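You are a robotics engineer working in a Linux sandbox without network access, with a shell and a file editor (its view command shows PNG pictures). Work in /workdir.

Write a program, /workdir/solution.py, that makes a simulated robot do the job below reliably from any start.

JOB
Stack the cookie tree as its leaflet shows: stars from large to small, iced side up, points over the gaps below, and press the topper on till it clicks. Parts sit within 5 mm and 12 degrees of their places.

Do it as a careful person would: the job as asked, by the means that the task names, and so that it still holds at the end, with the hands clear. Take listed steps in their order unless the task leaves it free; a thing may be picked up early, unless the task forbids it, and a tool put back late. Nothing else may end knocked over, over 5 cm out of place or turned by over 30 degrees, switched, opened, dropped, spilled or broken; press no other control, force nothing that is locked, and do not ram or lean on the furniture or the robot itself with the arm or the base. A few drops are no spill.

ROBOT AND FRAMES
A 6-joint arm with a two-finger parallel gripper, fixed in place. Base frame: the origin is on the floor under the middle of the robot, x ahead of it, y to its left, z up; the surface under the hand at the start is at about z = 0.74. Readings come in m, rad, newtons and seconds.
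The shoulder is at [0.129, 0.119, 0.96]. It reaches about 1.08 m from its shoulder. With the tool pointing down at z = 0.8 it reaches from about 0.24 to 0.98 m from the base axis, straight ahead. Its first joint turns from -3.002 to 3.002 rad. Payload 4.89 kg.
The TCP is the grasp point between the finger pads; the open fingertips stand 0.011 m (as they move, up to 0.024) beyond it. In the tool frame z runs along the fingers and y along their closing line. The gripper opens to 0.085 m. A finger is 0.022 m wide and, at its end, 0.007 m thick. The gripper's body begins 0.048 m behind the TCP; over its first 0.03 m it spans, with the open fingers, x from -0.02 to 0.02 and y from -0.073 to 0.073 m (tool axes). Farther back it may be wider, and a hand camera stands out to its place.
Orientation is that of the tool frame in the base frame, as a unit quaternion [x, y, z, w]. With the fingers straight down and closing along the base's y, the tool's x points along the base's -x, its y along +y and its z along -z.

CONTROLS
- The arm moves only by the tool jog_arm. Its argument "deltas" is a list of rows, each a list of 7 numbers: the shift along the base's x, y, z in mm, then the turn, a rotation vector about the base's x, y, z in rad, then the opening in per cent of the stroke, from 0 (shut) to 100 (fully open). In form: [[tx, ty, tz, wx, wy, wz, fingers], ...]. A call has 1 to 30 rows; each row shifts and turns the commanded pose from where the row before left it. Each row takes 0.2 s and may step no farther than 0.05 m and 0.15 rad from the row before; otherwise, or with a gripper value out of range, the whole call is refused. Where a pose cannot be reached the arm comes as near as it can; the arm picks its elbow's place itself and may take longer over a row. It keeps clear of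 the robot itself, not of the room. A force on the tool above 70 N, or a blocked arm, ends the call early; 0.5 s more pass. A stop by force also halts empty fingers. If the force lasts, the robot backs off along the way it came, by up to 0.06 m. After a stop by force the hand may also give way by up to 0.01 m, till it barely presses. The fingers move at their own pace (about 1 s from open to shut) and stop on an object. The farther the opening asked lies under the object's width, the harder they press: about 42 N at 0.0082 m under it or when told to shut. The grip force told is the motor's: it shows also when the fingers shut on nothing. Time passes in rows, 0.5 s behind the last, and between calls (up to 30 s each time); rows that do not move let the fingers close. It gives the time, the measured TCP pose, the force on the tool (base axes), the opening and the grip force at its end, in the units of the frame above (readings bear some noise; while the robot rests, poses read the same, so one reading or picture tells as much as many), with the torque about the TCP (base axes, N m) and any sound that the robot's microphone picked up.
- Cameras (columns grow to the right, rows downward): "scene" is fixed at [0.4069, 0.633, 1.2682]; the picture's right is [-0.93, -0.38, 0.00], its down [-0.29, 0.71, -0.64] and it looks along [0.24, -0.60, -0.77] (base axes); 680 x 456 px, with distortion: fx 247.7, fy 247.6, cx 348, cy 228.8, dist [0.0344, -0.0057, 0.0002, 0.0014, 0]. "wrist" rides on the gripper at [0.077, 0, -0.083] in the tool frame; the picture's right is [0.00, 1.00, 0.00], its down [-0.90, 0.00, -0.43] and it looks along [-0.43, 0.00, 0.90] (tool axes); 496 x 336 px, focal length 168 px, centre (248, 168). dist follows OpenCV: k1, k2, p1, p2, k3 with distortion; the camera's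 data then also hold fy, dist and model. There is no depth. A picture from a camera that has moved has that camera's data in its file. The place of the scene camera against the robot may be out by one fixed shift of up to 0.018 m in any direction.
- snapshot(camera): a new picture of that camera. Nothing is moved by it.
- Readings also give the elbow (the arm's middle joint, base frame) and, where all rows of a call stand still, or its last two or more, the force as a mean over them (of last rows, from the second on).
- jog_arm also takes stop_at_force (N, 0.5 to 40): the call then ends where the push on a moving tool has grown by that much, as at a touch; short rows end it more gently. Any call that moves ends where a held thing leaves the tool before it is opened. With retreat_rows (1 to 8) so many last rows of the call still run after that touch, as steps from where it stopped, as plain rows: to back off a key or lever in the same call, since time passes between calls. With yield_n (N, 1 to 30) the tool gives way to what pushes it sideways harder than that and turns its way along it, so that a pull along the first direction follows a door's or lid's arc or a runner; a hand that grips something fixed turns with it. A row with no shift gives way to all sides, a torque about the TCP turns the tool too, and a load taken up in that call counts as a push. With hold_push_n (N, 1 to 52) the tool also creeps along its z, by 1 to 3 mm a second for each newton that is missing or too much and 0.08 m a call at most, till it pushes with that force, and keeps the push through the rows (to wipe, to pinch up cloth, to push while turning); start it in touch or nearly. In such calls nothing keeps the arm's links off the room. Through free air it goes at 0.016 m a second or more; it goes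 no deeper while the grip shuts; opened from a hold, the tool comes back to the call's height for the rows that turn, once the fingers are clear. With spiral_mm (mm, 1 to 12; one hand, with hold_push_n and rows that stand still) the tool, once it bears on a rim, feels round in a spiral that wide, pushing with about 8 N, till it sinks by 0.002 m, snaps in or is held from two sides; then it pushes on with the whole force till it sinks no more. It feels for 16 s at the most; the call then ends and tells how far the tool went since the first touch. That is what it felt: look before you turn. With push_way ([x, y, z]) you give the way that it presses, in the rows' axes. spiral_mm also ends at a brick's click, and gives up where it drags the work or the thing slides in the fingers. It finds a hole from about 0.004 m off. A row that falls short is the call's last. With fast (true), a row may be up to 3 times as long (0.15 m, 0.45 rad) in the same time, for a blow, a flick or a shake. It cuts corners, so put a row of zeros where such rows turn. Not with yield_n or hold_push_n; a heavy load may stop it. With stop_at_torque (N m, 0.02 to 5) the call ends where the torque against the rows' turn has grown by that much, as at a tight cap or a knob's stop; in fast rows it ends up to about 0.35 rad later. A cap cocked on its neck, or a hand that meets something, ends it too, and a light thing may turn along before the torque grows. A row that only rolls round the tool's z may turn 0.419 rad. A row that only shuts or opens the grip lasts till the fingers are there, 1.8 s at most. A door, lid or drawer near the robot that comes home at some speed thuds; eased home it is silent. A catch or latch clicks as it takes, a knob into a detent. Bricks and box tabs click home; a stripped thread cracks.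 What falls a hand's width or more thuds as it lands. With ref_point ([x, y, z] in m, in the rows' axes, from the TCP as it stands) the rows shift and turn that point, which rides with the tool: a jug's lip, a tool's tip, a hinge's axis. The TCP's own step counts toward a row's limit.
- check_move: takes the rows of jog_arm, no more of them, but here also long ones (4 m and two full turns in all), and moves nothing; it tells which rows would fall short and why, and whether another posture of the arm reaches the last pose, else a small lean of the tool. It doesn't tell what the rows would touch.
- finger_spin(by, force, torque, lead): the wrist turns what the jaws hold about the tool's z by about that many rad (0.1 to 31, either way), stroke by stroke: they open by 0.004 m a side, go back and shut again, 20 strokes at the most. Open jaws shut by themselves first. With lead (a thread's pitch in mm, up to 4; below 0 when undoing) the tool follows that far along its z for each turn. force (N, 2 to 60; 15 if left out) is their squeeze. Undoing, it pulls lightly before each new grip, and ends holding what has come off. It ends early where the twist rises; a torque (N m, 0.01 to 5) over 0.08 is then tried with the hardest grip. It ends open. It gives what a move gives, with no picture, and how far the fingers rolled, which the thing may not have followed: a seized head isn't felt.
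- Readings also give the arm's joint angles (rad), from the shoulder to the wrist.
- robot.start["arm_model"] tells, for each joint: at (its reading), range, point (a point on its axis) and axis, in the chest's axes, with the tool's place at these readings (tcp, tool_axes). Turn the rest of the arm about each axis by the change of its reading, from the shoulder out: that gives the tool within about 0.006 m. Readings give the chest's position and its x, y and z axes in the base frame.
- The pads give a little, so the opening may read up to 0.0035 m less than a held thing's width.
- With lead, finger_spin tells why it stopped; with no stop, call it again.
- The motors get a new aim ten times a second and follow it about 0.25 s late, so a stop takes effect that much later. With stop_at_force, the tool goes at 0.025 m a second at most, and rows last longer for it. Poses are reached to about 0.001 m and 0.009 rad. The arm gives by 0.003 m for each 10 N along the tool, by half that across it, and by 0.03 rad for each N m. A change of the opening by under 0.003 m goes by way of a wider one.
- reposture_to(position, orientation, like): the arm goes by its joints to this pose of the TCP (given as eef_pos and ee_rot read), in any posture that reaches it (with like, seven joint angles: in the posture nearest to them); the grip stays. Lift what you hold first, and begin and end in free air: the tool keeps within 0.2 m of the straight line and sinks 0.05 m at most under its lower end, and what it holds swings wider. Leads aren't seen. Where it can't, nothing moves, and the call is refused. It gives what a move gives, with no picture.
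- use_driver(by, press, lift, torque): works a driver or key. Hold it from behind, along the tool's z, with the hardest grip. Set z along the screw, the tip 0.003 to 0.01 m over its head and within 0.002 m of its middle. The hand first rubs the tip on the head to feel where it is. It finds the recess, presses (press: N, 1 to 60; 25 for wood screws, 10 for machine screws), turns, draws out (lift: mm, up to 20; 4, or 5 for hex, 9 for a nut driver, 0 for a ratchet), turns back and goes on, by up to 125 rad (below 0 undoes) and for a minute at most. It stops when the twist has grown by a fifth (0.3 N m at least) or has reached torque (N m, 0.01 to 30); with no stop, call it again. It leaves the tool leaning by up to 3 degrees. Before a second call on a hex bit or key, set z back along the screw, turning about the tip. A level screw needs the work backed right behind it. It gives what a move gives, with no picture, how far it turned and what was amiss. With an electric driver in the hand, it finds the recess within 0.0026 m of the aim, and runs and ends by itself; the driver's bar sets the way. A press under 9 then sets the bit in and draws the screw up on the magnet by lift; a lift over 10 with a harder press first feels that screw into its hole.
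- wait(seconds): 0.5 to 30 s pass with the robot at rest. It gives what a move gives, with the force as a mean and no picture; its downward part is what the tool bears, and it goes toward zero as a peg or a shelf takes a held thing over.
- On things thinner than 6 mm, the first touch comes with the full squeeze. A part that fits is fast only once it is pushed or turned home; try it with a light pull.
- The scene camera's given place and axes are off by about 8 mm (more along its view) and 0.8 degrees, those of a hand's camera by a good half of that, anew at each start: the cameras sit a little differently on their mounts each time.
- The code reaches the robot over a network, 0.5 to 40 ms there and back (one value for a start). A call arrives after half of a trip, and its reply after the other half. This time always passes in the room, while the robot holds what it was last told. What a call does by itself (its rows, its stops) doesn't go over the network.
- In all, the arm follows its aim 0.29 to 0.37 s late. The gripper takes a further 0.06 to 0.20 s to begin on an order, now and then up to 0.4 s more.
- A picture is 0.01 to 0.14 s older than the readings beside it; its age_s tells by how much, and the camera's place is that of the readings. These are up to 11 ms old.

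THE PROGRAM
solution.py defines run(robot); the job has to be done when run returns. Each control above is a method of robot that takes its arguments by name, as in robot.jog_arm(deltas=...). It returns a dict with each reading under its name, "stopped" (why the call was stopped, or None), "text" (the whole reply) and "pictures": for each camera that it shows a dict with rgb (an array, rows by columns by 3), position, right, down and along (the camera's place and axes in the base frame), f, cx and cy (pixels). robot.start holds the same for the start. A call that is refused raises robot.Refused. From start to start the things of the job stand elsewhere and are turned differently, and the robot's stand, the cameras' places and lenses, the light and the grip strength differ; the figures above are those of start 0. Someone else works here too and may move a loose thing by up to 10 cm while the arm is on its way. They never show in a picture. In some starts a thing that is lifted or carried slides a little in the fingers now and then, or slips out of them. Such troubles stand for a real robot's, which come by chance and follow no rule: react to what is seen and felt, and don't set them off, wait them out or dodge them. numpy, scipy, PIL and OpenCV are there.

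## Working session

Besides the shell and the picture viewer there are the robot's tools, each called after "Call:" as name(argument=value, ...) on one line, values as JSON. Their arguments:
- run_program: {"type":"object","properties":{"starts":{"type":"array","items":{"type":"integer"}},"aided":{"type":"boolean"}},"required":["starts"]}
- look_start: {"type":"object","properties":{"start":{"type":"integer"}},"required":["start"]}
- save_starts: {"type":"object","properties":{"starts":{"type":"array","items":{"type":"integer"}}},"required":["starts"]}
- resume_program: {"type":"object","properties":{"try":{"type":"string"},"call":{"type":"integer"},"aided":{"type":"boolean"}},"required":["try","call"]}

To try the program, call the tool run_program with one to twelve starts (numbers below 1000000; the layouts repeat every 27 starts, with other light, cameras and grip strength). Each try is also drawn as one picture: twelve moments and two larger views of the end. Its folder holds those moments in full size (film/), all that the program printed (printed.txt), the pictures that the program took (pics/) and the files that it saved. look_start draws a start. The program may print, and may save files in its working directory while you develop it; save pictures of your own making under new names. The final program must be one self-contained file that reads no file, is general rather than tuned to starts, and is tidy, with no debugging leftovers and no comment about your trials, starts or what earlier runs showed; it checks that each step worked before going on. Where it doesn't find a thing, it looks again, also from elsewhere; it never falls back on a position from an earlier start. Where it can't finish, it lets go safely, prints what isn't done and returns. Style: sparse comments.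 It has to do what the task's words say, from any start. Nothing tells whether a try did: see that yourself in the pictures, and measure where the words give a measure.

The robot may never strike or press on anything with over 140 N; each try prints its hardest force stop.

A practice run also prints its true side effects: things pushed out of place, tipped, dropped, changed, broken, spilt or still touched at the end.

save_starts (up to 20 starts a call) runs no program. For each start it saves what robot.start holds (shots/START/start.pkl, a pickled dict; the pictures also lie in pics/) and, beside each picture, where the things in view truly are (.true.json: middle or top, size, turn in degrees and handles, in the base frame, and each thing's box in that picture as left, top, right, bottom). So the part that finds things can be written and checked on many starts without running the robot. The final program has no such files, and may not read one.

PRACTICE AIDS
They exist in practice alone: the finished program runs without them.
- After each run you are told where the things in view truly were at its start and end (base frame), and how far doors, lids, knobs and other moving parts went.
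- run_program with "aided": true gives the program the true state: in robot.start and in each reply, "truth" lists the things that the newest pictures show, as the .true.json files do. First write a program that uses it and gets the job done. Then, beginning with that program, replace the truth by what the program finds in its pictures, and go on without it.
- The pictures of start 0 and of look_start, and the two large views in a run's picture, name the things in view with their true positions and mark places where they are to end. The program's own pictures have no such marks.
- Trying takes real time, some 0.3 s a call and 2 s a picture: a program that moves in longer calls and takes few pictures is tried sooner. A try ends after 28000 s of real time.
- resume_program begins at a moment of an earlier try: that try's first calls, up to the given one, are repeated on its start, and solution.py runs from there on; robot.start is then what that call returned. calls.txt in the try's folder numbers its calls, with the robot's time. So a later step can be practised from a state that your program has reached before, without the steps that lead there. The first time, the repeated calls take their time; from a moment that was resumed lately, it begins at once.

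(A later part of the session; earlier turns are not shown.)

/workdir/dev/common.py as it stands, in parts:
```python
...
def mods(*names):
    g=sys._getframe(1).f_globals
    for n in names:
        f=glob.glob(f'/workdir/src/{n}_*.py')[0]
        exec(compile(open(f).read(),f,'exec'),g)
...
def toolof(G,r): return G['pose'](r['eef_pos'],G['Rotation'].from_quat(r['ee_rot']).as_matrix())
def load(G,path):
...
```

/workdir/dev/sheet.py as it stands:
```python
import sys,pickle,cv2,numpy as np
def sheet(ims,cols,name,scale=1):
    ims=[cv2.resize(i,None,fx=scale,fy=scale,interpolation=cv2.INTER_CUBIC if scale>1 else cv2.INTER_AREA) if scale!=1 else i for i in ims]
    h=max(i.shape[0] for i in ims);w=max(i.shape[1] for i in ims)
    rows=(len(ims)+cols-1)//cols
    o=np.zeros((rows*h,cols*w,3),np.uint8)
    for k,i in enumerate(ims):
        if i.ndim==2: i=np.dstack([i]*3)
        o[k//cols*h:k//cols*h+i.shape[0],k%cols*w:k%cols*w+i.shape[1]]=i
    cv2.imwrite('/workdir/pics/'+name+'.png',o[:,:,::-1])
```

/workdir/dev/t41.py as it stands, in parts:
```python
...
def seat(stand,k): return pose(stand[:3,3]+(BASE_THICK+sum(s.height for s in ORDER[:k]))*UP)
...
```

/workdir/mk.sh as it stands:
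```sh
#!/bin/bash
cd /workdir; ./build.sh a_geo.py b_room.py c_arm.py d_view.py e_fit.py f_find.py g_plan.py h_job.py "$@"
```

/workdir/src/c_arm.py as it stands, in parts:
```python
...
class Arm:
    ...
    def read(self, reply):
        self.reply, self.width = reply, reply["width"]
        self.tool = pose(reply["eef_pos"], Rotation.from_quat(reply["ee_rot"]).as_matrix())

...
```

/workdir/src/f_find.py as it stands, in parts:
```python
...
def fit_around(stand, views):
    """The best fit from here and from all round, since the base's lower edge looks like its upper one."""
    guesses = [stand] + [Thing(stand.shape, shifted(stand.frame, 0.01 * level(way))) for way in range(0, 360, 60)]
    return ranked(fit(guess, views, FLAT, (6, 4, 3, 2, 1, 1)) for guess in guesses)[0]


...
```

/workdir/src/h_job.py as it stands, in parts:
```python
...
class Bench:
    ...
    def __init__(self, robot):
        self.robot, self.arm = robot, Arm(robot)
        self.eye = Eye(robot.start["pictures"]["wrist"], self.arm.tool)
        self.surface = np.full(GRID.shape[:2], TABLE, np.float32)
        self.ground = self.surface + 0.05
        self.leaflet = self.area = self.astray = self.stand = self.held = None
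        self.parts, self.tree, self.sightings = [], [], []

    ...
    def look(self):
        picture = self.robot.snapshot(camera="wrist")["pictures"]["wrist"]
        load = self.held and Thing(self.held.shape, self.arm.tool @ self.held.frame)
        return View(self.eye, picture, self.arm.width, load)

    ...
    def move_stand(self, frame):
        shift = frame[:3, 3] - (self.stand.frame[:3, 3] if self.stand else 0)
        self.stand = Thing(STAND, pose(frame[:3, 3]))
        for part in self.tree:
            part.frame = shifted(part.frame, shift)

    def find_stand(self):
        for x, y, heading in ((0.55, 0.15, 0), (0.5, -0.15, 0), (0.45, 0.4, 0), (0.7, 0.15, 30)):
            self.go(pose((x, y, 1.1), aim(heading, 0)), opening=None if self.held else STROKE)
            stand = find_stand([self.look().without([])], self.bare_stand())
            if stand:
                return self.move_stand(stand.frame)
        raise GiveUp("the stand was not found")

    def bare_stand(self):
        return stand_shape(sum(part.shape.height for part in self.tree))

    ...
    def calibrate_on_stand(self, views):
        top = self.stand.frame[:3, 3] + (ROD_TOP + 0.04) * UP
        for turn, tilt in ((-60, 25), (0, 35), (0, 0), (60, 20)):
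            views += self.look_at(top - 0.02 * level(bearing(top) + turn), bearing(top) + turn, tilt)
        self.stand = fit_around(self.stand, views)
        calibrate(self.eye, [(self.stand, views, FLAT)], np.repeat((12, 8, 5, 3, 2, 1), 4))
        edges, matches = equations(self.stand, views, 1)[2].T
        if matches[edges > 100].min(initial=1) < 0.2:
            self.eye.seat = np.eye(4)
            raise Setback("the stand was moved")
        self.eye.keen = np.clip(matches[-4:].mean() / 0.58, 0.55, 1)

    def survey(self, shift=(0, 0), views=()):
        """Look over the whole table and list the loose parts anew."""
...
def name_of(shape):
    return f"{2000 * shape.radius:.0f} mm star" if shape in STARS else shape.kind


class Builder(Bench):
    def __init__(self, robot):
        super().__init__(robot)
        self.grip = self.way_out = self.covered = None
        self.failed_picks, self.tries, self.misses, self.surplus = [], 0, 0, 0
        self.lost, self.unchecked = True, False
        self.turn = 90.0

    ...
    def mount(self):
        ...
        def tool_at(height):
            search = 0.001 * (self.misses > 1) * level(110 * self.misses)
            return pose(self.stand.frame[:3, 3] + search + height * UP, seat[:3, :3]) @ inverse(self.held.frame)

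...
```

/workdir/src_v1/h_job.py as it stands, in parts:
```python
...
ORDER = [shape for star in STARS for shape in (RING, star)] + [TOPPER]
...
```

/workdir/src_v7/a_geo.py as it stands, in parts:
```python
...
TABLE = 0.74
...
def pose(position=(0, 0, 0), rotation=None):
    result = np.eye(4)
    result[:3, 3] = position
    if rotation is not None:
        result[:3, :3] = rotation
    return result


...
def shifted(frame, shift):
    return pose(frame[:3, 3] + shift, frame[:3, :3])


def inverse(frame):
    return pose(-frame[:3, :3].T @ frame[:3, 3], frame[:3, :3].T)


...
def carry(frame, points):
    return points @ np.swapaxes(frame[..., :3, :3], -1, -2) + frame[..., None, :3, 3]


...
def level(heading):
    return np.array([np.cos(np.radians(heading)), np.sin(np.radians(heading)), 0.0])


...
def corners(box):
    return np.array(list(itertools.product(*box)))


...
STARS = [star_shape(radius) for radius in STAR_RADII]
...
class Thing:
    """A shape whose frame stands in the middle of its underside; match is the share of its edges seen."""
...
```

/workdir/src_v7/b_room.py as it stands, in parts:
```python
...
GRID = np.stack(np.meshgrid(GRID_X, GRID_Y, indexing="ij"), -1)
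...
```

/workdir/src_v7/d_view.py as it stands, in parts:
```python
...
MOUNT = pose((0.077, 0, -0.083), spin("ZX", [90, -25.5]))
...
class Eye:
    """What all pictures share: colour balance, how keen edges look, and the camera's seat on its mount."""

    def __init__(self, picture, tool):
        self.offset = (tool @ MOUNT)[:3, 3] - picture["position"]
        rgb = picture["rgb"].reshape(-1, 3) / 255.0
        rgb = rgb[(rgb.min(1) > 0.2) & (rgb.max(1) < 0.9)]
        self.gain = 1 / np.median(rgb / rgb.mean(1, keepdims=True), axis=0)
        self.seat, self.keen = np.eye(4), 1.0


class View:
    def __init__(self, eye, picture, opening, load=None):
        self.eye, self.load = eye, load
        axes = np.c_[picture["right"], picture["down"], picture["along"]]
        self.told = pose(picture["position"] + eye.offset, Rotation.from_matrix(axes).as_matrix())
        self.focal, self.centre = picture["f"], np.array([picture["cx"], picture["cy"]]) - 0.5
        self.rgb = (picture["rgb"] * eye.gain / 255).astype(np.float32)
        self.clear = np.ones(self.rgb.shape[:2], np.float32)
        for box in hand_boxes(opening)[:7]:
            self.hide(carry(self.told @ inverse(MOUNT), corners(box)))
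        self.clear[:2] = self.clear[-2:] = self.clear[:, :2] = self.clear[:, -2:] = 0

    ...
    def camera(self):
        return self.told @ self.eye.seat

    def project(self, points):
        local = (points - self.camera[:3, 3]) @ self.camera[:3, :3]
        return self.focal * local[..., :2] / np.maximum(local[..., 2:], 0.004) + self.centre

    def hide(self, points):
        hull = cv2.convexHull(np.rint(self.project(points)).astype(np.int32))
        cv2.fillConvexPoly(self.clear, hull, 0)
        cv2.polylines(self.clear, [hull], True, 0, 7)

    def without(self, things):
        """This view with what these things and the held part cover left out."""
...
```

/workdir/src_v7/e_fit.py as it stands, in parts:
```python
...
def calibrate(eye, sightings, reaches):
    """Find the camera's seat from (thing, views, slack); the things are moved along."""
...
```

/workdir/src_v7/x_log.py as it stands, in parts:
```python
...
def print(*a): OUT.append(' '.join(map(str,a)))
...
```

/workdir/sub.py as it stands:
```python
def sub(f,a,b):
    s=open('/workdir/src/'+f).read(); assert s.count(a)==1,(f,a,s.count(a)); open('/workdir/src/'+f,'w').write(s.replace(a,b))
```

```bash
cd /workdir; sed -n '1,/ADD 16/p' runs/039_start85/log.txt | grep -v -E "touch|  load|ADD|inspect" | cut -c1-130 | head -110
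```

```text
[24 41s] keen 0.81
[24 41s] survey 17 r(0.488,0.319,0.7407 l3 q1.02) r(0.588,0.240,0.7406 l6 q1.00) r(0.535,0.263,0.7412 l4 q1.00) r(0.626,0.570,0.74
[30 70s]   take r(0.534,0.263,0.7428 l5 q0.68) TRUE d[-3.  0.  3.] tilt 0 size 24
[35 78s]   fetched True style 43 24 1 ang [ 27. -46.   6.] w 0.0225 off [-0.2  0.   0.3]
[37 83s]   stand 1 q0.63 [2.5 0.4]
[39 87s]   stand 2 q0.60 [ 0.4 -0. ]
Trying again: the ring did not reach its seat.
[66 140s] survey 16 r(0.482,-0.151,0.7394 l3 q1.06) r(0.489,0.318,0.7403 l3 q1.00) r(0.852,0.216,0.7403 l3 q0.99) r(0.552,-0.159,0
[70 158s]   let go at r(0.626,0.356,0.7517 l0 q0.00) F [-0.4, -0.9, 0.5] ang [ 30. -43.   0.]
[72 160s]   aside r(0.626,0.356,0.7480 l0 q0.00)
[79 178s]   take r(0.589,0.239,0.7400 l0 q0.62) TRUE d[-1.  0.  1.] tilt 0 size 24
[84 185s]   fetched True style 43 24 1 ang [ 32. -43.  -0.] w 0.0226 off [-0.2  0.  -0.3]
[86 191s]   stand 1 q0.59 [2.6 0.7]
[88 195s]   stand 2 q0.57 [0.  0.6]
[99 219s]   let go at r(0.698,0.190,0.7634 l0 q0.00) F [0.7, -0.2, 0.1] ang [ 15. -43.  -0.]
[109 237s]   take 114s(0.882,0.568,0.7480 l0 q0.61) TRUE d[-2.  2.  0.] tilt 0 size 114
[113 244s]   fetched True style 20 61 1 ang [ 11. -20.   0.] w 0.0608 off [0.2 0.  1.1]
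[115 249s]   stand 1 q0.65 [ 1.8 -0. ]
[125 268s]   let go at 114s(0.697,0.190,0.7727 l1 q0.00) F [0.0, 0.0, 1.1] ang [  1. -22.   0.]
[135 287s]   take r(0.626,0.358,0.7480 l0 q0.67) TRUE d[-2. -0.  1.] tilt 0 size 24
[143 297s]   fetched True style 43 24 1 ang [ 30. -43.  -0.] w 0.0221 off [-0.2  0.  -0.2]
[145 302s]   stand 1 q0.64 [2.1 0.1]
[147 306s]   stand 2 q0.63 [-0.3 -0.2]
[156 328s]   let go at r(0.697,0.190,0.7861 l0 q0.00) F [0.0, 0.0, 0.4] ang [ 15. -43.   0.]
[166 345s]   take 104s(0.884,-0.157,0.7480 l0 q0.84) TRUE d[-2.  0.  0.] tilt 0 size 104
[170 352s]   fetched True style 20 56 1 ang [ 16. -20.  -0.] w 0.0560 off [0.8 0.  0.5]
[172 356s]   stand 1 q0.78 [1.5 0.5]
[179 373s]   let go at 104s(0.697,0.190,0.7962 l0 q0.00) F [-0.8, 0.1, 3.6] ang [ 30. -21.  -0.]
[189 394s]   take r(0.626,0.568,0.7501 l6 q0.70) TRUE d[-3. -1.  3.] tilt 0 size 24
   [192] ['stopped in row 1: the held thing left the tool'] F[0.5, -0.5, 0.5] w0.0148 z0.7763
Trying again: stopped in row 1: the held thing left the tool.
[200 419s]   take r(0.552,-0.159,0.7400 l0 q0.65) TRUE d[-2.  0.  1.] tilt 0 size 24
[208 429s]   fetched True style 43 24 1 ang [-14. -43.   0.] w 0.0238 off [0.3 0.  0.4]
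[210 433s]   stand 1 q0.69 [1.8 0.5]
[212 437s]   stand 2 q0.64 [0.4 0.1]
[221 458s]   let go at r(0.698,0.190,0.8084 l0 q0.00) F [0.1, 0.1, 0.8] ang [ 15. -43.  -0.]
[231 474s]   take 94s(0.856,0.066,0.7480 l0 q0.81) TRUE d[-2.  0.  0.] tilt 0 size 94
[239 484s]   fetched True style 20 51 1 ang [-22. -20.  -0.] w 0.0509 off [0.8 0.  0.7]
[241 488s]   stand 1 q0.66 [ 2.  -0.1]
[246 502s]   let go at 94s(0.698,0.191,0.8186 l0 q0.00) F [0.6, -0.1, 2.1] ang [ -1. -23.   0.]
Trying again: the ring is not where it was.
[260 533s]   take r(0.489,0.318,0.7400 l0 q0.66) TRUE d[-2.  0.  1.] tilt 0 size 24
[268 542s]   fetched True style 43 24 1 ang [ 40. -43.   0.] w 0.0236 off [-0.1  0.  -0.2]
[270 547s]   stand 1 q0.62 [1.3 0.4]
[272 551s]   stand 2 q0.68 [-0.4  0. ]
[281 571s]   let go at r(0.697,0.190,0.8316 l0 q0.00) F [0.3, 0.4, 0.2] ang [ 15. -43.  -0.]
[291 587s]   take 84s(0.735,0.399,0.7480 l0 q0.99) TRUE d[-2.  0.  0.] tilt 0 size 84
[296 594s]   fetched True style 20 46 1 ang [ 40. -20.   0.] w 0.0459 off [-0.   0.   1.1]
[298 598s]   stand 1 q0.74 [1.7 0.2]
[307 615s]   let go at 84s(0.697,0.190,0.8418 l0 q0.00) F [-0.8, -1.1, 1.8] ang [ 30. -22.   0.]
[319 635s]   take r(0.483,-0.151,0.7400 l0 q0.80) TRUE d[-1.  0.  1.] tilt 0 size 24
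[326 644s]   fetched True style 27 24 1 ang [-13. -27.  -0.] w 0.0230 off [-0.1  0.   0.1]
[328 648s]   stand 1 q0.63 [2.  0.3]
[335 662s]   let go at r(0.698,0.190,0.8537 l0 q0.00) F [-0.5, -0.9, 2.0] ang [ 15. -27.  -0.]
[344 677s]   take 74s(0.723,-0.140,0.7480 l0 q0.67) TRUE d[-2.  0.  0.] tilt 0 size 74
[350 686s]   fetched True style 34 74 1 ang [-21. -34.  -0.] w 0.0732 off [ 0.4  0.  -0.1]
[352 690s]   stand 1 q0.58 [ 0.5 -0.5]
[358 703s]   let go at 74s(0.697,0.190,0.8649 l1 q0.00) F [0.2, -0.4, 3.1] ang [ -0. -37.   0.]
[367 721s]   take r(0.851,0.216,0.7400 l0 q0.76) TRUE d[-3. -0.  1.] tilt 0 size 24
[371 727s]   fetched True style 27 24 1 ang [ 60. -27.  -0.] w 0.0239 off [0.2 0.  0.5]
[373 732s]   stand 1 q0.60 [2.2 0.4]
[375 735s]   stand 2 q0.61 [ 0.4 -0.3]
[386 754s]   let go at r(0.698,0.190,0.8770 l0 q0.00) F [-1.2, 0.0, 1.5] ang [ 15. -27.  -0.]
[396 769s]   take 64s(0.564,0.147,0.7400 l0 q0.66) TRUE d[-3.  0.  0.] tilt 0 size 64
[401 776s]   fetched True style 20 58 1 ang [ 16. -20.  -0.] w 0.0577 off [-0.3  0.   0.5]
[403 780s]   stand 1 q0.70 [2.1 0.1]
[405 784s]   stand 2 q0.59 [0.8 0.5]
[416 801s]   let go at 64s(0.698,0.191,0.8874 l1 q0.00) F [-1.2, -0.1, 2.0] ang [  0. -22.  -0.]
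Trying again: the ring is not where it was.
[431 832s]   take r(0.629,-0.194,0.7467 l30 q0.77) TRUE d[-3.  1.  1.] tilt 28 size 24
Trying again: the fingers missed the ring.
[444 853s]   PUSH? r(0.632,-0.196,0.7456 l26 q0.75)
Trying again: the ring had to be pushed clear.
[461 892s]   stand 2 q0.60 [1.  0.9]
[475 915s] survey 5 r(0.630,-0.205,0.7398 l5 q0.89) r(0.644,0.587,0.7506 l89 q0.91) 54s(0.871,0.366,0.7486 l0 q0.82) 44s(0.695,-0.
[481 933s]   take r(0.631,-0.204,0.7400 l0 q0.86) TRUE d[-1.  1.  1.] tilt 0 size 24
[486 941s]   fetched True style 20 24 1 ang [-84. -20.  -0.] w 0.0233 off [-0.   0.  -0.3]
[488 946s]   stand 1 q0.68 [ 1.3 -0.5]
[490 949s]   stand 2 q0.65 [ 0.4 -0.1]
[500 965s]   let go at r(0.700,0.190,0.8990 l0 q0.00) F [0.2, 0.2, -0.6] ang [ 15. -20.   0.]
[508 976s]   stand 2 q0.60 [-0.1 -0. ]
[508 976s]   tree surplus 0 turn 90 -1(-1) -0(-1) -0(0) -0(-2) -1(0) -0(0)
[514 987s]   take 54s(0.870,0.366,0.7480 l0 q0.72) TRUE d[-3. -0.  0.] tilt 0 size 54
[519 995s]   fetched True style 0 54 1 ang [46.  0. -0.] w 0.0538 off [0.6 0.  0.7]
[521 1000s]   stand 1 q0.70 [-1.4 -0.7]
[528 1011s]   let go at 54s(0.698,0.191,0.9105 l2 q0.00) F [0.0, -0.7, 0.4] ang [-0.  4. -0.]
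[542 1035s]   take r(0.653,0.592,0.7530 l91 q0.85) TRUE d[-3. -0.  2.] tilt 90 size 24
Trying again: the fingers missed the ring.
[554 1057s]   take r(0.653,0.595,0.7534 l94 q0.77) TRUE d[-3. -1.  2.] tilt 90 size 24
Trying again: the fingers missed the ring.
Trying again: the ring is not where it was.
[580 1123s]   take r(0.652,0.599,0.7528 l94 q0.88) TRUE d[-3.  0.  1.] tilt 90 size 24
[588 1133s]   fetched False style -60 24 -2 ang [ 57. -34.  -9.] w 0.0224 off [ 0.3  0.  -0.6]
[592 1145s]   let go at r(0.625,0.356,0.7507 l0 q0.00) F [0.0, 0.1, -0.2] ang [75. 60.  0.]
[594 1148s]   aside r(0.626,0.356,0.7480 l0 q0.00)
[601 1161s]   take r(0.622,0.356,0.7480 l0 q0.90) TRUE d[-3.  1.  1.] tilt 180 size 24
[609 1171s]   fetched True style 20 24 1 ang [ 36. -20.   0.] w 0.0236 off [0.4 0.  0.2]
[611 1175s]   stand 1 q0.72 [ 0.8 -0.1]
[613 1178s]   stand 2 q0.67 [0.3 0. ]
[619 1190s]   let go at r(0.699,0.190,0.9215 l0 q0.00) F [0.7, -0.1, 0.0] ang [ 15. -20.   0.]
[631 1210s]   take 44s(0.696,-0.277,0.7400 l0 q0.67) 
[636 1218s]   fetched True style 20 44 1 ang [ -9. -20.  -0.] w 0.0436 off [-0.4  0.  -0.1]
[638 1222s]   stand 1 q0.67 [ 0.4 -0.2]
[648 1236s]   let go at 44s(0.698,0.190,0.9337 l0 q0.00) F [-0.3, 0.0, -0.3] ang [ 31. -24.  -0.]
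[656 1246s]   stand 2 q0.76 [-0.1 -0.5]
[656 1246s]   tree surplus 0 turn 90 -2(-1) -1(-1) -2(0) 0(-2) -1(0) 1(0) 1(0) 0(?)
```

```bash
cd /workdir; ./mk.sh; cat dev/common.py; ls dev | tr '\n' ' '; cat > dev/t61.py <<'E'
import pickle,glob,re,numpy as np
from scipy.spatial.transform import Rotation as R
for d in sorted(glob.glob('/workdir/runs/0[23][4-9]_start*')+glob.glob('/workdir/runs/030_start*')):
    try: D=pickle.load(open(d+'/D.pkl','rb'))
    except Exception: continue
    e=[list(map(float,m.split())) for m in re.findall(r'TRUE d\[([^\]]*)\]',open(d+'/log.txt').read())]
    if len(e)<10: continue
    g,o,s,k=D['eye']
    print(d[-11:],'bias',np.mean(e,0).round(1),'off',(o*1e3).round(1),'seat',(s[:3,3]*1e3).round(1),np.degrees(R.from_matrix(s[:3,:3]).as_rotvec()).round(2),'keen %.2f'%k)
E
python3 dev/t61.py
```

```text
import sys,pickle,time
sys.path.insert(0,'/workdir/dev'); sys.path.insert(0,'/workdir')
from sheet import *
import glob,os
def mods(*names):
    g=sys._getframe(1).f_globals
    for n in names:
        f=glob.glob(f'/workdir/src/{n}_*.py')[0]
        exec(compile(open(f).read(),f,'exec'),g)
np.set_printoptions(precision=4,suppress=True,linewidth=160)
def u8(a): return np.clip(np.nan_to_num(a)*255,0,255).astype(np.uint8)
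def overlay(G,thing,view,size=70,scale=4,draw=True):
    u,v=view.project(thing.middle[None])[0]
    u0,v0=int(u)-size//2,int(v)-size//2
    im=cv2.copyMakeBorder(u8(view.rgb),300,300,300,300,cv2.BORDER_CONSTANT)
    u0=int(np.clip(u0,-300,496+300-size)); v0=int(np.clip(v0,-300,336+300-size))
    im=cv2.resize(im[v0+300:v0+300+size,u0+300:u0+300+size],None,fx=scale,fy=scale,interpolation=cv2.INTER_CUBIC)
    if draw:
        pts,n,k=G['edges_of'](thing,view)
        for p,kk in zip(view.project(G['carry'](thing.frame,pts)),k):
            q=(p-[u0,v0]+.5)*scale-.5
            cv2.circle(im,(int(round(q[0])),int(round(q[1]))),1,[(0,255,0),(255,0,255),(0,255,255),(255,0,0)][kk],-1)
    return im
def true_thing(G,t):
    n=t['name']
    sh={'tree stand':G['STAND'],'fondant ring':G['RING'],'sugar topper':G['TOPPER']}.get(n)
    if n=='star cookie': sh=G['STARS'][int(round((.114-t['size'][0])/.01))]
    if sh is None: return None
    return G['Thing'](sh,G['pose'](np.array(t['centre'])-[0,0,sh.height/2],G['spin']('z',t['yaw'])))
def toolof(G,r): return G['pose'](r['eef_pos'],G['Rotation'].from_quat(r['ee_rot']).as_matrix())
def load(G,path):
    D=pickle.load(open(path,'rb'))
    for f in sorted(glob.glob(os.path.dirname(path)+'/P??.pkl')): D['pics']+=pickle.load(open(f,'rb'))
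    eye=G['Eye'].__new__(G['Eye']); eye.gain,eye.offset,eye.seat=D['eye'][:3]; eye.keen=D['eye'][3] if len(D['eye'])>3 else 1.
    for p in D['pics']:
        pic=dict(p['pic']); pic['rgb']=cv2.imdecode(pic['rgb'],cv2.IMREAD_COLOR); p['pic']=pic
        p['view']=G['View'](eye,pic,p['reply']['width'])
    return D,eye
cal.pkl calls.py common.py dry.py sheet.py t1.py t10.py t11.py t12.py t13.py t14.py t15.py t16.py t17.py t18.py t19.py t2.py t20.py t21.py t22.py t23.py t24.py t25.py t26.py t3.py t30.py t31.py t32.py t33.py t34.py t35.py t36.py t37.py t38.py t39.py t4.py t40.py t41.py t42.py t43.py t44.py t45.py t46.py t47.py t48.py t49.py t5.py t50.py t51.py t52.py t53.py t54.py t55.py t56.py t57.py t58.py t59.py t6.py t60.py t61.py t62.py t63.py t64.py t65.py t66.py t67.py t68.py t69.py t7.py t70.py t8.py t9.py 024_start28 bias [-0.2 -0.1  0.8] off [ 0.4 -0.4 -0.3] seat [ 3.1  1.5 -6.9] [0.05 0.04 0.29] keen 0.85
024_start29 bias [-0.1  0.1  0.9] off [-0.8  0.  -0.1] seat [ 0.4 -1.5  0.9] [0.15 0.24 0.28] keen 0.88
024_start30 bias [-0.3  0.2  0.5] off [-0.3 -0.9 -0.5] seat [ 1.7  2.4 -1.5] [ 0.24  0.17 -0.06] keen 0.89
024_start32 bias [-0.6 -0.5  2.2] off [-1.6 -0.1  1.6] seat [  4.2  -0.5 -12.3] [ 0.45 -0.33 -0.52] keen 0.70
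024_start34 bias [-0.1  0.   0.7] off [ 0.3 -0.4  0. ] seat [-1.6 -4.3 -2.7] [ 0.17  0.12 -0.1 ] keen 0.86
024_start35 bias [-0.3 -0.2  0.9] off [ 0.5 -0.3 -0.4] seat [-0.5  0.6 12.1] [ 0.06 -0.12 -0.06] keen 0.92
024_start37 bias [-0.1  0.3  1.3] off [-0.3 -0.4 -0.4] seat [ 2.7  4.  -4. ] [ 0.04  0.05 -0.07] keen 0.70
024_start38 bias [-0.3  0.2  0.7] off [ 0.4 -0.3 -0.4] seat [-7.2 -2.1  9.8] [ 0.04 -0.27  0.14] keen 0.86
025_start39 bias [-0.7  0.   0.1] off [-0.7  0.7 -0.2] seat [1.5 4.8 5.4] [-0.12  0.27 -0.26] keen 0.74
025_start40 bias [-0.2  0.4  0.3] off [ 0.1  0.5 -0.3] seat [ 1.5  3.3 -1.6] [ 0.1   0.13 -0.21] keen 0.91
025_start41 bias [-0.4 -0.2  0.1] off [ 0.4 -0.3 -0.1] seat [ 2.6  1.6 -0.9] [-0.17 -0.14 -0.28] keen 0.84
025_start44 bias [-0.1  0.   0.1] off [-1.  -0.2 -0.3] seat [ 1.1 -0.2  7.6] [ 0.07  0.26 -0.15] keen 1.00
025_start45 bias [-0.1  0.1  0.2] off [ 0.2 -0.8 -0.3] seat [-1.4 -0.1  0.8] [-0.17  0.05  0.06] keen 0.90
025_start46 bias [0.1 0.1 0.2] off [-0.  -0.9 -0.2] seat [ 5.4  1.8 -7.6] [-0.25 -0.5   0.12] keen 0.95
025_start48 bias [ 0.3 -0.1  0.4] off [ 0.5 -0.1 -0.2] seat [-2.1  3.   0.9] [-0.35 -0.35 -0.3 ] keen 0.85
025_start49 bias [-0.2  0.   0.2] off [-0.2 -0.8 -0.4] seat [-3.3 -9.4 -4.2] [-0.35 -0.16  0.  ] keen 0.67
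026_start27 bias [-0.4  0.   0.3] off [-1.   0.7 -0.7] seat [-4.9  2.8  1.1] [ 0.33 -0.02  0.  ] keen 0.82
026_start31 bias [-0.1  0.   0.1] off [-0.9 -0.4 -0.4] seat [ 4.6 -0.9  3.1] [ 0.19 -0.33 -0.15] keen 0.97
026_start33 bias [-0.1  0.   0.3] off [ 0.8 -0.1 -0.2] seat [  6.    4.3 -10.3] [-0.05  0.09 -0.36] keen 0.81
026_start42 bias [-0.1  0.1  0.3] off [-0.5  0.7 -0.6] seat [ 2.6  3.9 -9. ] [ 0.37  0.48 -0.31] keen 0.73
026_start43 bias [-0.1 -0.1  0.2] off [ 0.3 -0.6 -0.1] seat [ 2.4 -3.2 -3.2] [0.15 0.21 0.2 ] keen 0.91
026_start47 bias [-0.5  0.1  0.5] off [ 0.3 -0.4 -0.3] seat [2.7 3.7 1.6] [0.01 0.13 0.66] keen 0.72
026_start50 bias [-0.5  0.1  0.5] off [-0.8  0.5  0. ] seat [-0.6 -3.2  1.4] [0.16 0.05 0.45] keen 0.74
026_start51 bias [-0.2 -0.1  0.3] off [-0.9  0.  -0.3] seat [-0.8 -2.7  6. ] [-0.31 -0.29  0.44] keen 0.87
026_start52 bias [0.2 0.2 0.3] off [ 0.2  0.6 -0.3] seat [-2.7  3.1 10.6] [ 0.38  0.16 -0.05] keen 0.69
026_start53 bias [-0.1 -0.5  0.1] off [ 0.6 -0.7 -0.3] seat [-0.1 -2.1 -3.3] [ 0.3  -0.13 -0.74] keen 0.80
030_start54 bias [-0.2 -0.5  0.3] off [-1.  -0.6 -0.4] seat [-1.8  3.1 -7.2] [-0.13  0.01  0.2 ] keen 0.83
030_start55 bias [0.2 0.1 0.3] off [ 0.5 -0.3 -0.1] seat [-4.6 -1.  -7.6] [-0.52 -0.22 -0.  ] keen 1.00
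030_start56 bias [-0.6 -0.1  0.1] off [-0.5  0.6  0. ] seat [0.5 5.5 9.7] [ 0.65 -0.15 -0.02] keen 0.67
030_start57 bias [-0.1  0.6  0.3] off [ 0.4 -0.2 -0.5] seat [3.3 3.1 1.9] [-0.14 -0.13  0.16] keen 0.90
030_start58 bias [-0.1 -0.8  0.2] off [ 0.2  0.9 -0.4] seat [ 1.8 -0.2  2.2] [-0.06  0.06 -0.19] keen 0.79
030_start59 bias [0.7 0.1 0.5] off [-0.2  1.1 -0. ] seat [-1.3 -2.5 -2.1] [0.02 0.39 0.1 ] keen 0.94
030_start60 bias [-0.3  0.3  0.3] off [-0.8 -0.4 -0.6] seat [-0.4  0.9  2.5] [ 0.17 -0.    0.08] keen 1.00
030_start61 bias [-0.3 -0.2  0.3] off [-1.1  0.3 -0.3] seat [-1.8 -2.5 -4.8] [-0.1   0.01 -0.03] keen 1.00
030_start62 bias [-0.5  0.1  0.2] off [-0.7  0.6 -0.1] seat [-0.4 -3.8 -0.5] [ 0.01 -0.35  0.49] keen 1.00
030_start63 bias [-0.2  0.1 -0.1] off [ 0.5  0.1 -0.3] seat [-2.3 -4.2 -8.3] [-0.39 -0.31  0.01] keen 1.00
030_start64 bias [-0.2  0.   0.1] off [ 0.1  0.9 -0.4] seat [-0.4  1.9  7.2] [ 0.11  0.12 -0.09] keen 0.97
030_start65 bias [-0.4  0.2  0.3] off [-0.3 -0.6 -0.5] seat [-0.6 -0.9 -5.5] [ 0.21  0.44 -0.62] keen 0.62
034_start66 bias [ 0.3 -0.6  0. ] off [ 0.2  0.6 -0.4] seat [1.6 3.  0.3] [ 0.22 -0.07 -0.32] keen 0.92
037_start72 bias [ 0.  -0.1  0.3] off [ 0.5  0.5 -0.1] seat [ 5.   0.8 -0.7] [-0.06  0.02 -0.03] keen 0.95
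037_start73 bias [-0.1  0.   0.1] off [-0.7 -0.4 -0.2] seat [0.7 1.8 7.5] [-0.05  0.2  -0.53] keen 1.00
037_start74 bias [-0.3  0.1  0.5] off [ 0.4 -0.6 -0.1] seat [5.3 0.9 0.3] [ 0.36 -0.1   0.16] keen 0.93
037_start75 bias [-0.2  0.   0.2] off [ 0.2 -0.5 -0.6] seat [2.8 0.3 2.5] [ 0.03  0.02 -0.65] keen 0.84
037_start76 bias [0.2 0.8 0.2] off [ 0.3 -0.4 -0.2] seat [-3.8 -2.4  2.8] [ 0.36 -0.37  0.01] keen 0.88
037_start77 bias [ 0.  -0.7  0.5] off [ 0.4  0.3 -0.5] seat [-0.5  1.1 -1.8] [-0.18 -0.14  0.12] keen 0.68
037_start78 bias [0.  0.4 0.2] off [-0.7  0.1 -0.2] seat [2.4 2.1 4.2] [-0.14  0.01  0.38] keen 1.00
037_start79 bias [0.2 0.1 0.3] off [-0.2  1.1 -0.3] seat [-1.9  3.4 -5.6] [ 0.1  -0.01  0.34] keen 0.87
037_start80 bias [-0.1 -0.1  0.3] off [-0.9  0.5 -0.4] seat [-4.9  2.6 -1.4] [-0.12 -0.18  0.18] keen 0.98
037_start81 bias [-0.5  0.3  0.3] off [-0.5 -0.5 -0.1] seat [-0.9 -1.2  0.8] [ 0.11  0.2  -0.28] keen 1.00
037_start82 bias [-0.1 -0.2  0.1] off [-0.1  0.4 -0.3] seat [-1.2  4.1  0.9] [0.43 0.25 0.52] keen 0.86
037_start83 bias [-0.1 -0.1  0.1] off [-0.4 -0.8 -0.4] seat [ 2.9 -3.2 -9.7] [ 0.07 -0.57  0.35] keen 1.00
039_start85 bias [-2.3  0.1  1. ] off [-2.  -0.6  4.3] seat [  2.9  -2.3 -12.5] [-0.32  0.28  0.09] keen 0.81
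```

```bash
cd /workdir; cat > dev/t71.py <<'E'
import pickle,glob,re,numpy as np
from scipy.spatial.transform import Rotation as R
np.set_printoptions(precision=2,suppress=True,linewidth=170)
for d in ['039_start85','024_start32','024_start35','037_start83','037_start79','030_start58','026_start33','037_start76']:
    P=pickle.load(open('/workdir/runs/%s/P00.pkl'%d,'rb'))
    for n in (12,60):
        A=[];b=[]
        for p in P[:n]:
            r=p['reply']; M=R.from_quat(r['ee_rot']).as_matrix()
            A.append(np.c_[np.eye(3),-M]); b.append(np.array(r['eef_pos'])+M@[.077,0,-.083]-p['pic']['position'])
        A=np.vstack(A); b=np.concatenate(b)*1e3
        x=np.linalg.lstsq(A,b,rcond=None)[0]
        ax=np.array([np.c_[p['pic']['right'],p['pic']['down'],p['pic']['along']].T@R.from_quat(p['reply']['ee_rot']).as_matrix() for p in P[:n]])
        print(d,n,'base',x[:3],'mount',x[3:],'res',(A@x-b).reshape(-1,3).std(0),'along in tool',ax[:,2].mean(0).round(4).tolist(),'sd deg %.2f'%np.degrees(ax.std(0).max()),'f',P[0]['pic']['f'])
E
python3 dev/t71.py; python3 - <<'E'
import pickle,glob,numpy as np
from scipy.spatial.transform import Rotation as R
o=[]
for f in glob.glob('/workdir/shots/*/start.pkl'):
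    s=pickle.load(open(f,'rb')); M=R.from_quat(s['ee_rot']).as_matrix()
    o.append((f.split('/')[-2],((np.array(s['eef_pos'])+M@[.077,0,-.083]-s['pictures']['wrist']['position'])*1e3).round(1)))
print(len(o),[x for x in o if np.abs(x[1]).max()>1.3])
E
```

```text
039_start85 12 base [ 0.15 -0.76 -0.  ] mount [-2.37 -0.09  4.38] res [0.14 0.17 0.13] along in tool [-0.4306, 0.0005, 0.9026] sd deg 0.06 f 168.3
039_start85 60 base [ 0.13 -0.69 -0.21] mount [-2.36  0.    4.54] res [0.15 0.16 0.18] along in tool [-0.4303, 0.0011, 0.9027] sd deg 0.06 f 168.3
024_start32 12 base [-0.61  0.01 -0.22] mount [-0.94 -0.07  1.67] res [0.14 0.18 0.14] along in tool [-0.4321, -0.0007, 0.9018] sd deg 0.09 f 168.3
024_start32 60 base [-0.7   0.12 -0.49] mount [-0.83  0.06  1.94] res [0.14 0.18 0.15] along in tool [-0.4323, -0.0008, 0.9017] sd deg 0.07 f 168.3
024_start35 12 base [ 0.88  0.17 -0.78] mount [-0.24 -0.03  0.39] res [0.14 0.12 0.13] along in tool [-0.4291, 0.0011, 0.9033] sd deg 0.06 f 168.3
024_start35 60 base [ 0.84  0.15 -0.32] mount [-0.16 -0.02 -0.02] res [0.14 0.18 0.19] along in tool [-0.4292, 0.0015, 0.9032] sd deg 0.05 f 168.3
037_start83 12 base [-0.27 -0.69  0.03] mount [-0.13  0.07 -0.37] res [0.1  0.14 0.19] along in tool [-0.4301, 0.0002, 0.9028] sd deg 0.05 f 168.3
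037_start83 60 base [-0.26 -0.86 -0.24] mount [-0.17 -0.04 -0.06] res [0.18 0.17 0.18] along in tool [-0.43, 0.0, 0.9028] sd deg 0.05 f 168.3
037_start79 12 base [-0.24  0.86 -0.26] mount [-0.11  0.04 -0.12] res [0.09 0.16 0.16] along in tool [-0.43, 0.0002, 0.9028] sd deg 0.06 f 168.3
037_start79 60 base [-0.29  0.82 -0.39] mount [-0.03 -0.03  0.05] res [0.14 0.17 0.17] along in tool [-0.4298, 0.0005, 0.9029] sd deg 0.05 f 168.3
030_start58 12 base [0.22 0.69 0.05] mount [-0.33  0.04 -0.42] res [0.14 0.12 0.14] along in tool [-0.4297, -0.0013, 0.903] sd deg 0.07 f 168.3
030_start58 60 base [ 0.1   0.78 -0.13] mount [-0.2   0.03 -0.18] res [0.16 0.17 0.17] along in tool [-0.4296, -0.0008, 0.903] sd deg 0.06 f 168.3
026_start33 12 base [ 0.78 -0.32 -0.25] mount [ 0.02 -0.18 -0.15] res [0.12 0.14 0.17] along in tool [-0.4294, 0.0005, 0.9031] sd deg 0.07 f 168.3
026_start33 60 base [ 0.86 -0.25 -0.43] mount [-0.1  -0.06  0.05] res [0.16 0.18 0.19] along in tool [-0.4295, 0.0, 0.9031] sd deg 0.06 f 168.3
037_start76 12 base [ 0.32 -0.62 -0.05] mount [-0.11  0.09 -0.28] res [0.13 0.1  0.11] along in tool [-0.4309, 0.0006, 0.9024] sd deg 0.05 f 168.3
037_start76 60 base [ 0.38 -0.61 -0.24] mount [-0.16  0.03 -0.05] res [0.15 0.18 0.17] along in tool [-0.4309, 0.001, 0.9024] sd deg 0.05 f 168.3
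30 []
```

```bash
cd /workdir; python3 - <<'E'
from sub import sub
sub('d_view.py','''    def __init__(self, picture, tool):
        self.offset = (tool @ MOUNT)[:3, 3] - picture["position"]
''','''    def __init__(self, picture):
''')
sub('d_view.py','''        self.seat, self.keen = np.eye(4), 1.0
''','''        self.offset, self.seat, self.keen = np.zeros(3), np.eye(4), 1.0

    def align(self, views):
        """Find the shift from the camera's told places to the tool's readings, less what rides with the camera."""
        rows = np.vstack([np.c_[np.eye(3), view.told[:3, 2]] for view in views])
        misses = np.concatenate([(view.tool @ MOUNT - view.told)[:3, 3] for view in views])
        self.offset = np.linalg.lstsq(rows, misses, rcond=None)[0][:3]
''')
sub('d_view.py','''    def __init__(self, eye, picture, opening, load=None):
        self.eye, self.load = eye, load
''','''    def __init__(self, eye, picture, tool, opening, load=None):
        self.eye, self.tool, self.load = eye, tool, load
''')
sub('d_view.py','pose(picture["position"] + eye.offset, Rot','pose(picture["position"], Rot')
sub('d_view.py','self.hide(carry(self.told @ inverse(MOUNT), corners(box)))','self.hide(carry(tool, corners(box)))')
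sub('d_view.py','return self.told @ self.eye.seat','return shifted(self.told, self.eye.offset) @ self.eye.seat')
sub('d_view.py','''        local = (points - self.camera[:3, 3]) @ self.camera[:3, :3]
''','''        camera = self.camera
        local = (points - camera[:3, 3]) @ camera[:3, :3]
''')
sub('h_job.py','Eye(robot.start["pictures"]["wrist"], self.arm.tool)','Eye(robot.start["pictures"]["wrist"])')
sub('h_job.py','View(self.eye, picture, self.arm.width, load)','View(self.eye, picture, self.arm.tool, self.arm.width, load)')
sub('h_job.py','''        self.stand = fit_around(self.stand, views)
        calibrate(''','''        self.eye.align(views)
        self.stand = fit_around(self.stand, views)
        calibrate(''')
sub('h_job.py','search = 0.001 * (self.misses > 1) * level(110 * self.misses)','search = 0.0005 * (self.misses % 6) * level(110 * self.misses)')
E
sed -i "s/G\['View'\](eye,pic,p\['reply'\]\['width'\])/G['View'](eye,pic,toolof(G,p['reply']),p['reply']['width'])/" dev/common.py
cat > dev/t72.py <<'E'
from common import *
mods('a','b','c','d','e','f','g','h'); G=globals()
for d in sys.argv[1:]:
    D=pickle.load(open('/workdir/runs/%s/D.pkl'%d,'rb')); P=pickle.load(open('/workdir/runs/%s/P00.pkl'%d,'rb'))
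    eye=Eye.__new__(Eye); eye.gain=D['eye'][0]; eye.offset,eye.seat,eye.keen=np.zeros(3),np.eye(4),1.
    def V(p):
        pic=dict(p['pic']); pic['rgb']=cv2.imdecode(pic['rgb'],cv2.IMREAD_COLOR)
        return View(eye,pic,toolof(G,p['reply']),p['reply']['width'])
    b=Builder.__new__(Builder); b.eye=eye; b.parts,b.tree,b.sightings=[],[],[]; b.held=b.stand=None
    b.surface=np.full(GRID.shape[:2],TABLE,np.float32)
    b.move_stand(find_stand([V(P[0]).without([])],b.bare_stand()).frame)
    n=max(k for k,p in enumerate(P[:14]) if 'survey' in p['stage']); Q=list(P[1:n+1])
    b.look_at=lambda *a:[V(Q.pop(0))] if Q else []
    try: b.survey()
    except Setback as e: print(d,e); continue
    T={}
    for p in P[:n+1]:
        for x in p['truth']: T[x['name'],tuple(np.round(x['centre'],2))]=x
    def errs(parts):
        E=[min((t.middle-x['centre'] for x in T.values() if t.shape.kind in x['name']),key=np.linalg.norm)*1e3 for t in parts if t.shape in STARS]
        return np.median(E,0).round(1)
    old=[Thing({name_of(q):q for q in ORDER}[nm],f) for nm,f in D['first']['parts']]
    st=[x['centre'] for x in T.values() if x['name']=='tree stand'][0]
    print(d,len(b.parts),len(old),'new',errs(b.parts),((b.stand.frame[:2,3]-st[:2])*1e3).round(1),'old',errs(old),((D['first']['stand'][:2,3]-st[:2])*1e3).round(1),'off',(eye.offset*1e3).round(1),'seat',(eye.seat[:3,3]*1e3).round(1),'keen %.2f'%eye.keen,flush=True)
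E
cd dev; export OMP_NUM_THREADS=1; (timeout 500 python3 t72.py 039_start85 024_start32 024_start35 037_start83 037_start72 037_start73 037_start75 037_start76 037_start77 > /tmp/a.txt 2>&1 &  timeout 500 python3 t72.py 037_start78 037_start80 037_start81 037_start82 030_start58 030_start59 030_start56 030_start65 026_start33 > /tmp/b.txt 2>&1; wait); cat /tmp/a.txt /tmp/b.txt
```

```text
039_start85 17 17 new [-0.1 -0.9  1.2] [-0.3 -0.4] old [-2.7  0.3  1.4] [-2.9  0.5] off [ 0.1 -0.7 -0.3] seat [  2.5   1.2 -16. ] keen 0.86
024_start32 17 17 new [ 0.6 -0.5  1.1] [ 0.9 -1. ] old [ 0.1 -0.9  0.6] [ 0.2 -1. ] off [-0.6  0.1 -0.4] seat [  4.    0.  -12.7] keen 0.74
024_start35 17 17 new [-0.4  0.3  0.8] [-1.  -0.2] old [-1.   0.2  2. ] [-1.2 -0.5] off [ 0.9  0.2 -0.8] seat [-0.5  0.2 12.1] keen 0.91
037_start83 17 17 new [-0.5 -0.3  0.7] [-0.3 -0.3] old [-0.5 -0.5  0.9] [-0.3 -0.5] off [-0.3 -0.7 -0.3] seat [ 2.9 -2.9 -9.5] keen 1.00
037_start72 17 17 new [-0.6  0.3  1. ] [-0.4  0.2] old [-0.7  0.3  1.1] [-0.5  0.2] off [ 0.6  0.5 -0.4] seat [ 5.1  1.3 -0.9] keen 0.95
037_start73 17 17 new [ 0.2 -0.3  1.3] [ 0.3 -0.1] old [-0.2 -0.4  1.4] [-0.1 -0. ] off [-0.3 -0.4 -0.5] seat [0.6 2.1 7.3] keen 0.99
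037_start75 17 17 new [-0.3 -0.2  1.7] [-0.8 -0.4] old [-0.9 -0.1  1.7] [-1.2 -0.3] off [ 0.6 -0.6 -0.6] seat [2.8 0.3 2.6] keen 0.85
037_start76 17 17 new [-0.1 -0.   1.3] [-0.3 -0.7] old [0.1 0.3 1.2] [-0.2 -0.4] off [ 0.2 -0.7 -0.3] seat [-3.7 -1.8  2.8] keen 0.87
037_start77 17 17 new [ 0.  -1.   1.3] [-0.1 -1.2] old [ 0.5 -1.3  1.2] [ 0.2 -1.6] off [ 0.1  0.6 -0.2] seat [-0.8  1.6 -1.6] keen 0.68
037_start78 17 17 new [-0.2 -0.3  1.2] [0.1 0. ] old [-0.3 -0.1  1.3] [0.  0.3] off [-0.7 -0.1 -0.6] seat [2.4 2.3 4. ] keen 1.00
037_start80 17 17 new [-0.4 -0.2  0.8] [ 0.3 -0.5] old [-0.5 -0.1  0.8] [ 0.2 -0.4] off [-0.9  0.3 -0.4] seat [-4.7  2.9 -1.4] keen 0.97
037_start81 17 17 new [-0.3 -0.6  1. ] [-0.3 -0.4] old [-0.8 -0.5  1.1] [-0.8 -0.1] off [-0.1 -0.7 -0.5] seat [-1.2 -0.7  0.5] keen 1.00
037_start82 17 17 new [-1.  -0.   0.8] [-0.8 -0.2] old [-0.7 -0.4  0.8] [-0.6 -0.6] off [-0.3  0.8 -0.4] seat [-1.2  4.4  0.9] keen 0.86
030_start58 the stand was moved
030_start59 17 17 new [-0.4 -0.7  1.2] [ 0.4 -0.4] old [-0.3 -0.4  1.2] [ 0.5 -0.1] off [-0.4  0.8 -0.4] seat [-1.5 -2.  -2.3] keen 0.93
030_start56 17 17 new [-0.7 -1.   1.4] [-0.8 -0.6] old [-1.1 -0.9  1.5] [-1.1 -0.4] off [-0.2  0.5 -0.3] seat [0.4 5.5 9.6] keen 0.67
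030_start65 17 17 new [-0.1  0.2  1.4] [-0.5 -0.1] old [-0.3  0.2  1.4] [-0.8 -0. ] off [ 0.  -0.6 -0.5] seat [-0.4 -0.6 -5.6] keen 0.61
026_start33 16 16 new [-0.5 -0.3  1.6] [-0.9 -0.1] old [-0.5 -0.2  1.6] [-0.9 -0.1] off [ 0.7 -0.1 -0.3] seat [  6.1   4.8 -10.5] keen 0.81
```

```bash
cd /workdir; ./mk.sh; cp solution.py /tmp/clean_v8.py; rm -rf src_v8; cp -r src src_v8; ./mk.sh x_log.py
```

```text
(no output)
```

Call:
run_program(starts=[85,32], aided=true)

```text
start 85: the program ran to its end; ended at 984 s after 522 calls; force stops 0; side effects: none; picture: runs/040_start85/film.png
truly, at the start (base frame, m): tree stand middle [0.7, 0.19, 0.849], turned -90.0 degrees; fondant ring middle [0.629, 0.569, 0.753], turned -37.0 degrees; star cookie middle [0.884, 0.566, 0.754], turned 101.0 degrees; fondant ring middle [0.491, 0.318, 0.745], turned 77.0 degrees; star cookie middle [0.886, -0.157, 0.754], turned -134.0 degrees; fondant ring middle [0.537, 0.262, 0.745], turned -170.0 degrees; star cookie middle [0.858, 0.066, 0.754], turned 8.0 degrees; fondant ring middle [0.59, 0.239, 0.745], turned -41.0 degrees; star cookie middle [0.737, 0.399, 0.754], turned -50.0 degrees; fondant ring middle [0.554, -0.159, 0.745], turned 122.0 degrees; star cookie middle [0.725, -0.14, 0.754], turned 9.0 degrees; fondant ring middle [0.484, -0.151, 0.745], turned -31.0 degrees; star cookie middle [0.567, 0.147, 0.746], turned 76.0 degrees; fondant ring middle [0.854, 0.216, 0.745], turned -118.0 degrees; star cookie middle [0.873, 0.366, 0.754], turned 16.0 degrees; fondant ring middle [0.632, -0.197, 0.75], turned -170.0 degrees
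truly, at the end (base frame, m): tree stand middle [0.7, 0.19, 0.849], turned -90.0 degrees; star cookie middle [0.7, 0.19, 0.779], turned 90.0 degrees; star cookie middle [0.7, 0.189, 0.802], turned -120.0 degrees; star cookie middle [0.7, 0.189, 0.824], turned 30.0 degrees; star cookie middle [0.701, 0.19, 0.847], turned -60.0 degrees; star cookie middle [0.7, 0.19, 0.87], turned 30.0 degrees; star cookie middle [0.7, 0.19, 0.893], turned 61.0 degrees; star cookie middle [0.7, 0.19, 0.916], turned -30.0 degrees; fondant ring middle [0.701, 0.189, 0.927], turned -95.0 degrees; star cookie middle [0.701, 0.19, 0.939], turned 120.0 degrees; sugar topper middle [0.7, 0.19, 0.97], turned -90.0 degrees
Trying again: the fingers missed the ring.
Trying again: the ring is not where it was.
Trying again: the ring had to be pushed clear.
[522 984s] END 17 cpu 75

start 32: the program ran to its end; ended at 876 s after 456 calls; force stops 0; side effects: none; picture: runs/040_start32/film.png
truly, at the start (base frame, m): tree stand middle [0.641, 0.181, 0.849], turned -94.0 degrees; fondant ring middle [0.516, 0.483, 0.745], turned -49.0 degrees; star cookie middle [0.788, 0.584, 0.752], turned 7.0 degrees; fondant ring middle [0.812, 0.457, 0.753], turned -180.0 degrees; star cookie middle [0.85, -0.189, 0.754], turned 60.0 degrees; fondant ring middle [0.756, 0.256, 0.745], turned 100.0 degrees; star cookie middle [0.683, -0.209, 0.752], turned 99.0 degrees; fondant ring middle [0.406, 0.274, 0.745], turned -149.0 degrees; star cookie middle [0.831, 0.356, 0.754], turned 91.0 degrees; fondant ring middle [0.475, 0.307, 0.745], turned -94.0 degrees; star cookie middle [0.381, -0.045, 0.746], turned 57.0 degrees; fondant ring middle [0.416, 0.032, 0.745], turned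 -2.0 degrees; star cookie middle [0.675, 0.35, 0.754], turned 32.0 degrees; fondant ring middle [0.666, 0.069, 0.753], turned 140.0 degrees; star cookie middle [0.424, 0.456, 0.746], turned -177.0 degrees; fondant ring middle [0.651, -0.035, 0.753], turned 107.0 degrees
truly, at the end (base frame, m): tree stand middle [0.641, 0.181, 0.849], turned -94.0 degrees; star cookie middle [0.642, 0.18, 0.779], turned -30.0 degrees; star cookie middle [0.642, 0.18, 0.802], turned 120.0 degrees; star cookie middle [0.641, 0.18, 0.824], turned 90.0 degrees; star cookie middle [0.642, 0.18, 0.847], turned 119.0 degrees; star cookie middle [0.642, 0.18, 0.87], turned 30.0 degrees; star cookie middle [0.642, 0.18, 0.893], turned 0.0 degrees; star cookie middle [0.642, 0.18, 0.916], turned 150.0 degrees; star cookie middle [0.642, 0.18, 0.939], turned 180.0 degrees; sugar topper middle [0.641, 0.181, 0.97], turned 90.0 degrees
[456 876s] END 17 cpu 63
```

```bash
cd /workdir; ./mk.sh; python3 dev/t61.py | tail -2; for s in 85 32; do d=$(ls -d runs/04*_start$s | tail -1); echo $d; sed -n '/ADD 16/,$p' $d/log.txt | cut -c1-130 | head -30; grep -c touch $d/log.txt; grep ^Try $d/log.txt; done
```

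```text
037_start83 bias [-0.1 -0.1  0.1] off [-0.4 -0.8 -0.4] seat [ 2.9 -3.2 -9.7] [ 0.07 -0.57  0.35] keen 1.00
039_start85 bias [-2.3  0.1  1. ] off [-2.  -0.6  4.3] seat [  2.9  -2.3 -12.5] [-0.32  0.28  0.09] keen 0.81
runs/040_start85
[473 890s] ADD 16 topper
[481 905s]   take topper(0.581,-0.041,0.7536 l101 q0.79) 
[487 913s]   fetched False style 36 32 4 ang [ -5. -36. -10.] w 0.0329 off [ 0.5  0.  -0.8]
   [492] ['stopped in row 4: touch'] F[-0.3, 0.4, 2.2] w0.0329 z0.7819
[493 929s]   let go at topper(0.638,-0.045,0.7474 l0 q0.00) F [0.5, -0.2, 1.2] ang [-90.  65.  -0.]
[495 932s]   aside topper(0.638,-0.046,0.7480 l0 q0.00)
[495 932s] ADD 16 topper
[502 946s]   take topper(0.638,-0.046,0.7480 l0 q0.62) 
[506 953s]   fetched True style 0 9 19 ang [-1. -0.  0.] w 0.0098 off [0.2 0.  0.2]
[508 959s]   stand 1 q0.83 [-0.5  0.3]
[510 963s]   stand 2 q0.69 [-0.   0.3]
[512 967s]   load q0.59 up 1.2 hinge -0.0 yaw -0.0
   [516] ['stopped in row 12: touch'] F[-0.8, -1.4, -0.2] w0.0098 z0.9994
   [517] ['heard: snap', 'stopped in row 11: touch'] F[0.9, 0.1, -3.2] w0.0098 z0.9904
   [518] ['stopped in row 5: touch'] F[0.7, -0.6, 0.9] w0.0098 z0.9904
[518 977s]   let go at topper(0.700,0.189,0.9477 l0 q0.00) F [0.7, -0.6, 0.9] ang [90.  0.  0.]
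[521 979s]   inspect True 1 topper(0.700,0.190,0.9460 l0 q0.68) q0.68 dyaw -2.0 dz 1.0
[522 984s] END 17 cpu 75
10
Trying again: the fingers missed the ring.
Trying again: the ring is not where it was.
Trying again: the ring had to be pushed clear.
runs/040_start32
[432 830s] ADD 16 topper
[438 843s]   take topper(0.546,-0.227,0.7400 l0 q0.98) 
[444 852s]   fetched True style 0 9 19 ang [-66.   0.   0.] w 0.0100 off [-1.8  0.   0.3]
[447 859s]   stand 1 q0.90 [0.1 0.4]
[447 859s]   load q0.59 up -0.0 hinge 0.0 yaw -0.0
   [451] ['heard: snap', 'stopped in row 21: touch'] F[-1.0, 0.0, 0.4] w0.0100 z0.9907
   [452] ['stopped in row 3: touch'] F[-0.3, 0.9, -0.3] w0.0100 z0.9907
[452 869s]   let go at topper(0.641,0.181,0.9467 l0 q0.00) F [-0.3, 0.9, -0.3] ang [90.  0.  0.]
[455 872s]   inspect True 1 topper(0.642,0.180,0.9439 l0 q0.61) q0.61 dyaw 24.8 dz -1.1
[456 876s] END 17 cpu 63
4
```

```bash
cd /workdir; cmp solution.py /tmp/clean_v8.py && echo clean; grep -c -E "pickle|truth|open\(" solution.py; awk 'length>120' solution.py; md5sum solution.py
```

```text
clean
0
a337eb7757d81c28576280af81a8a177  solution.py
```

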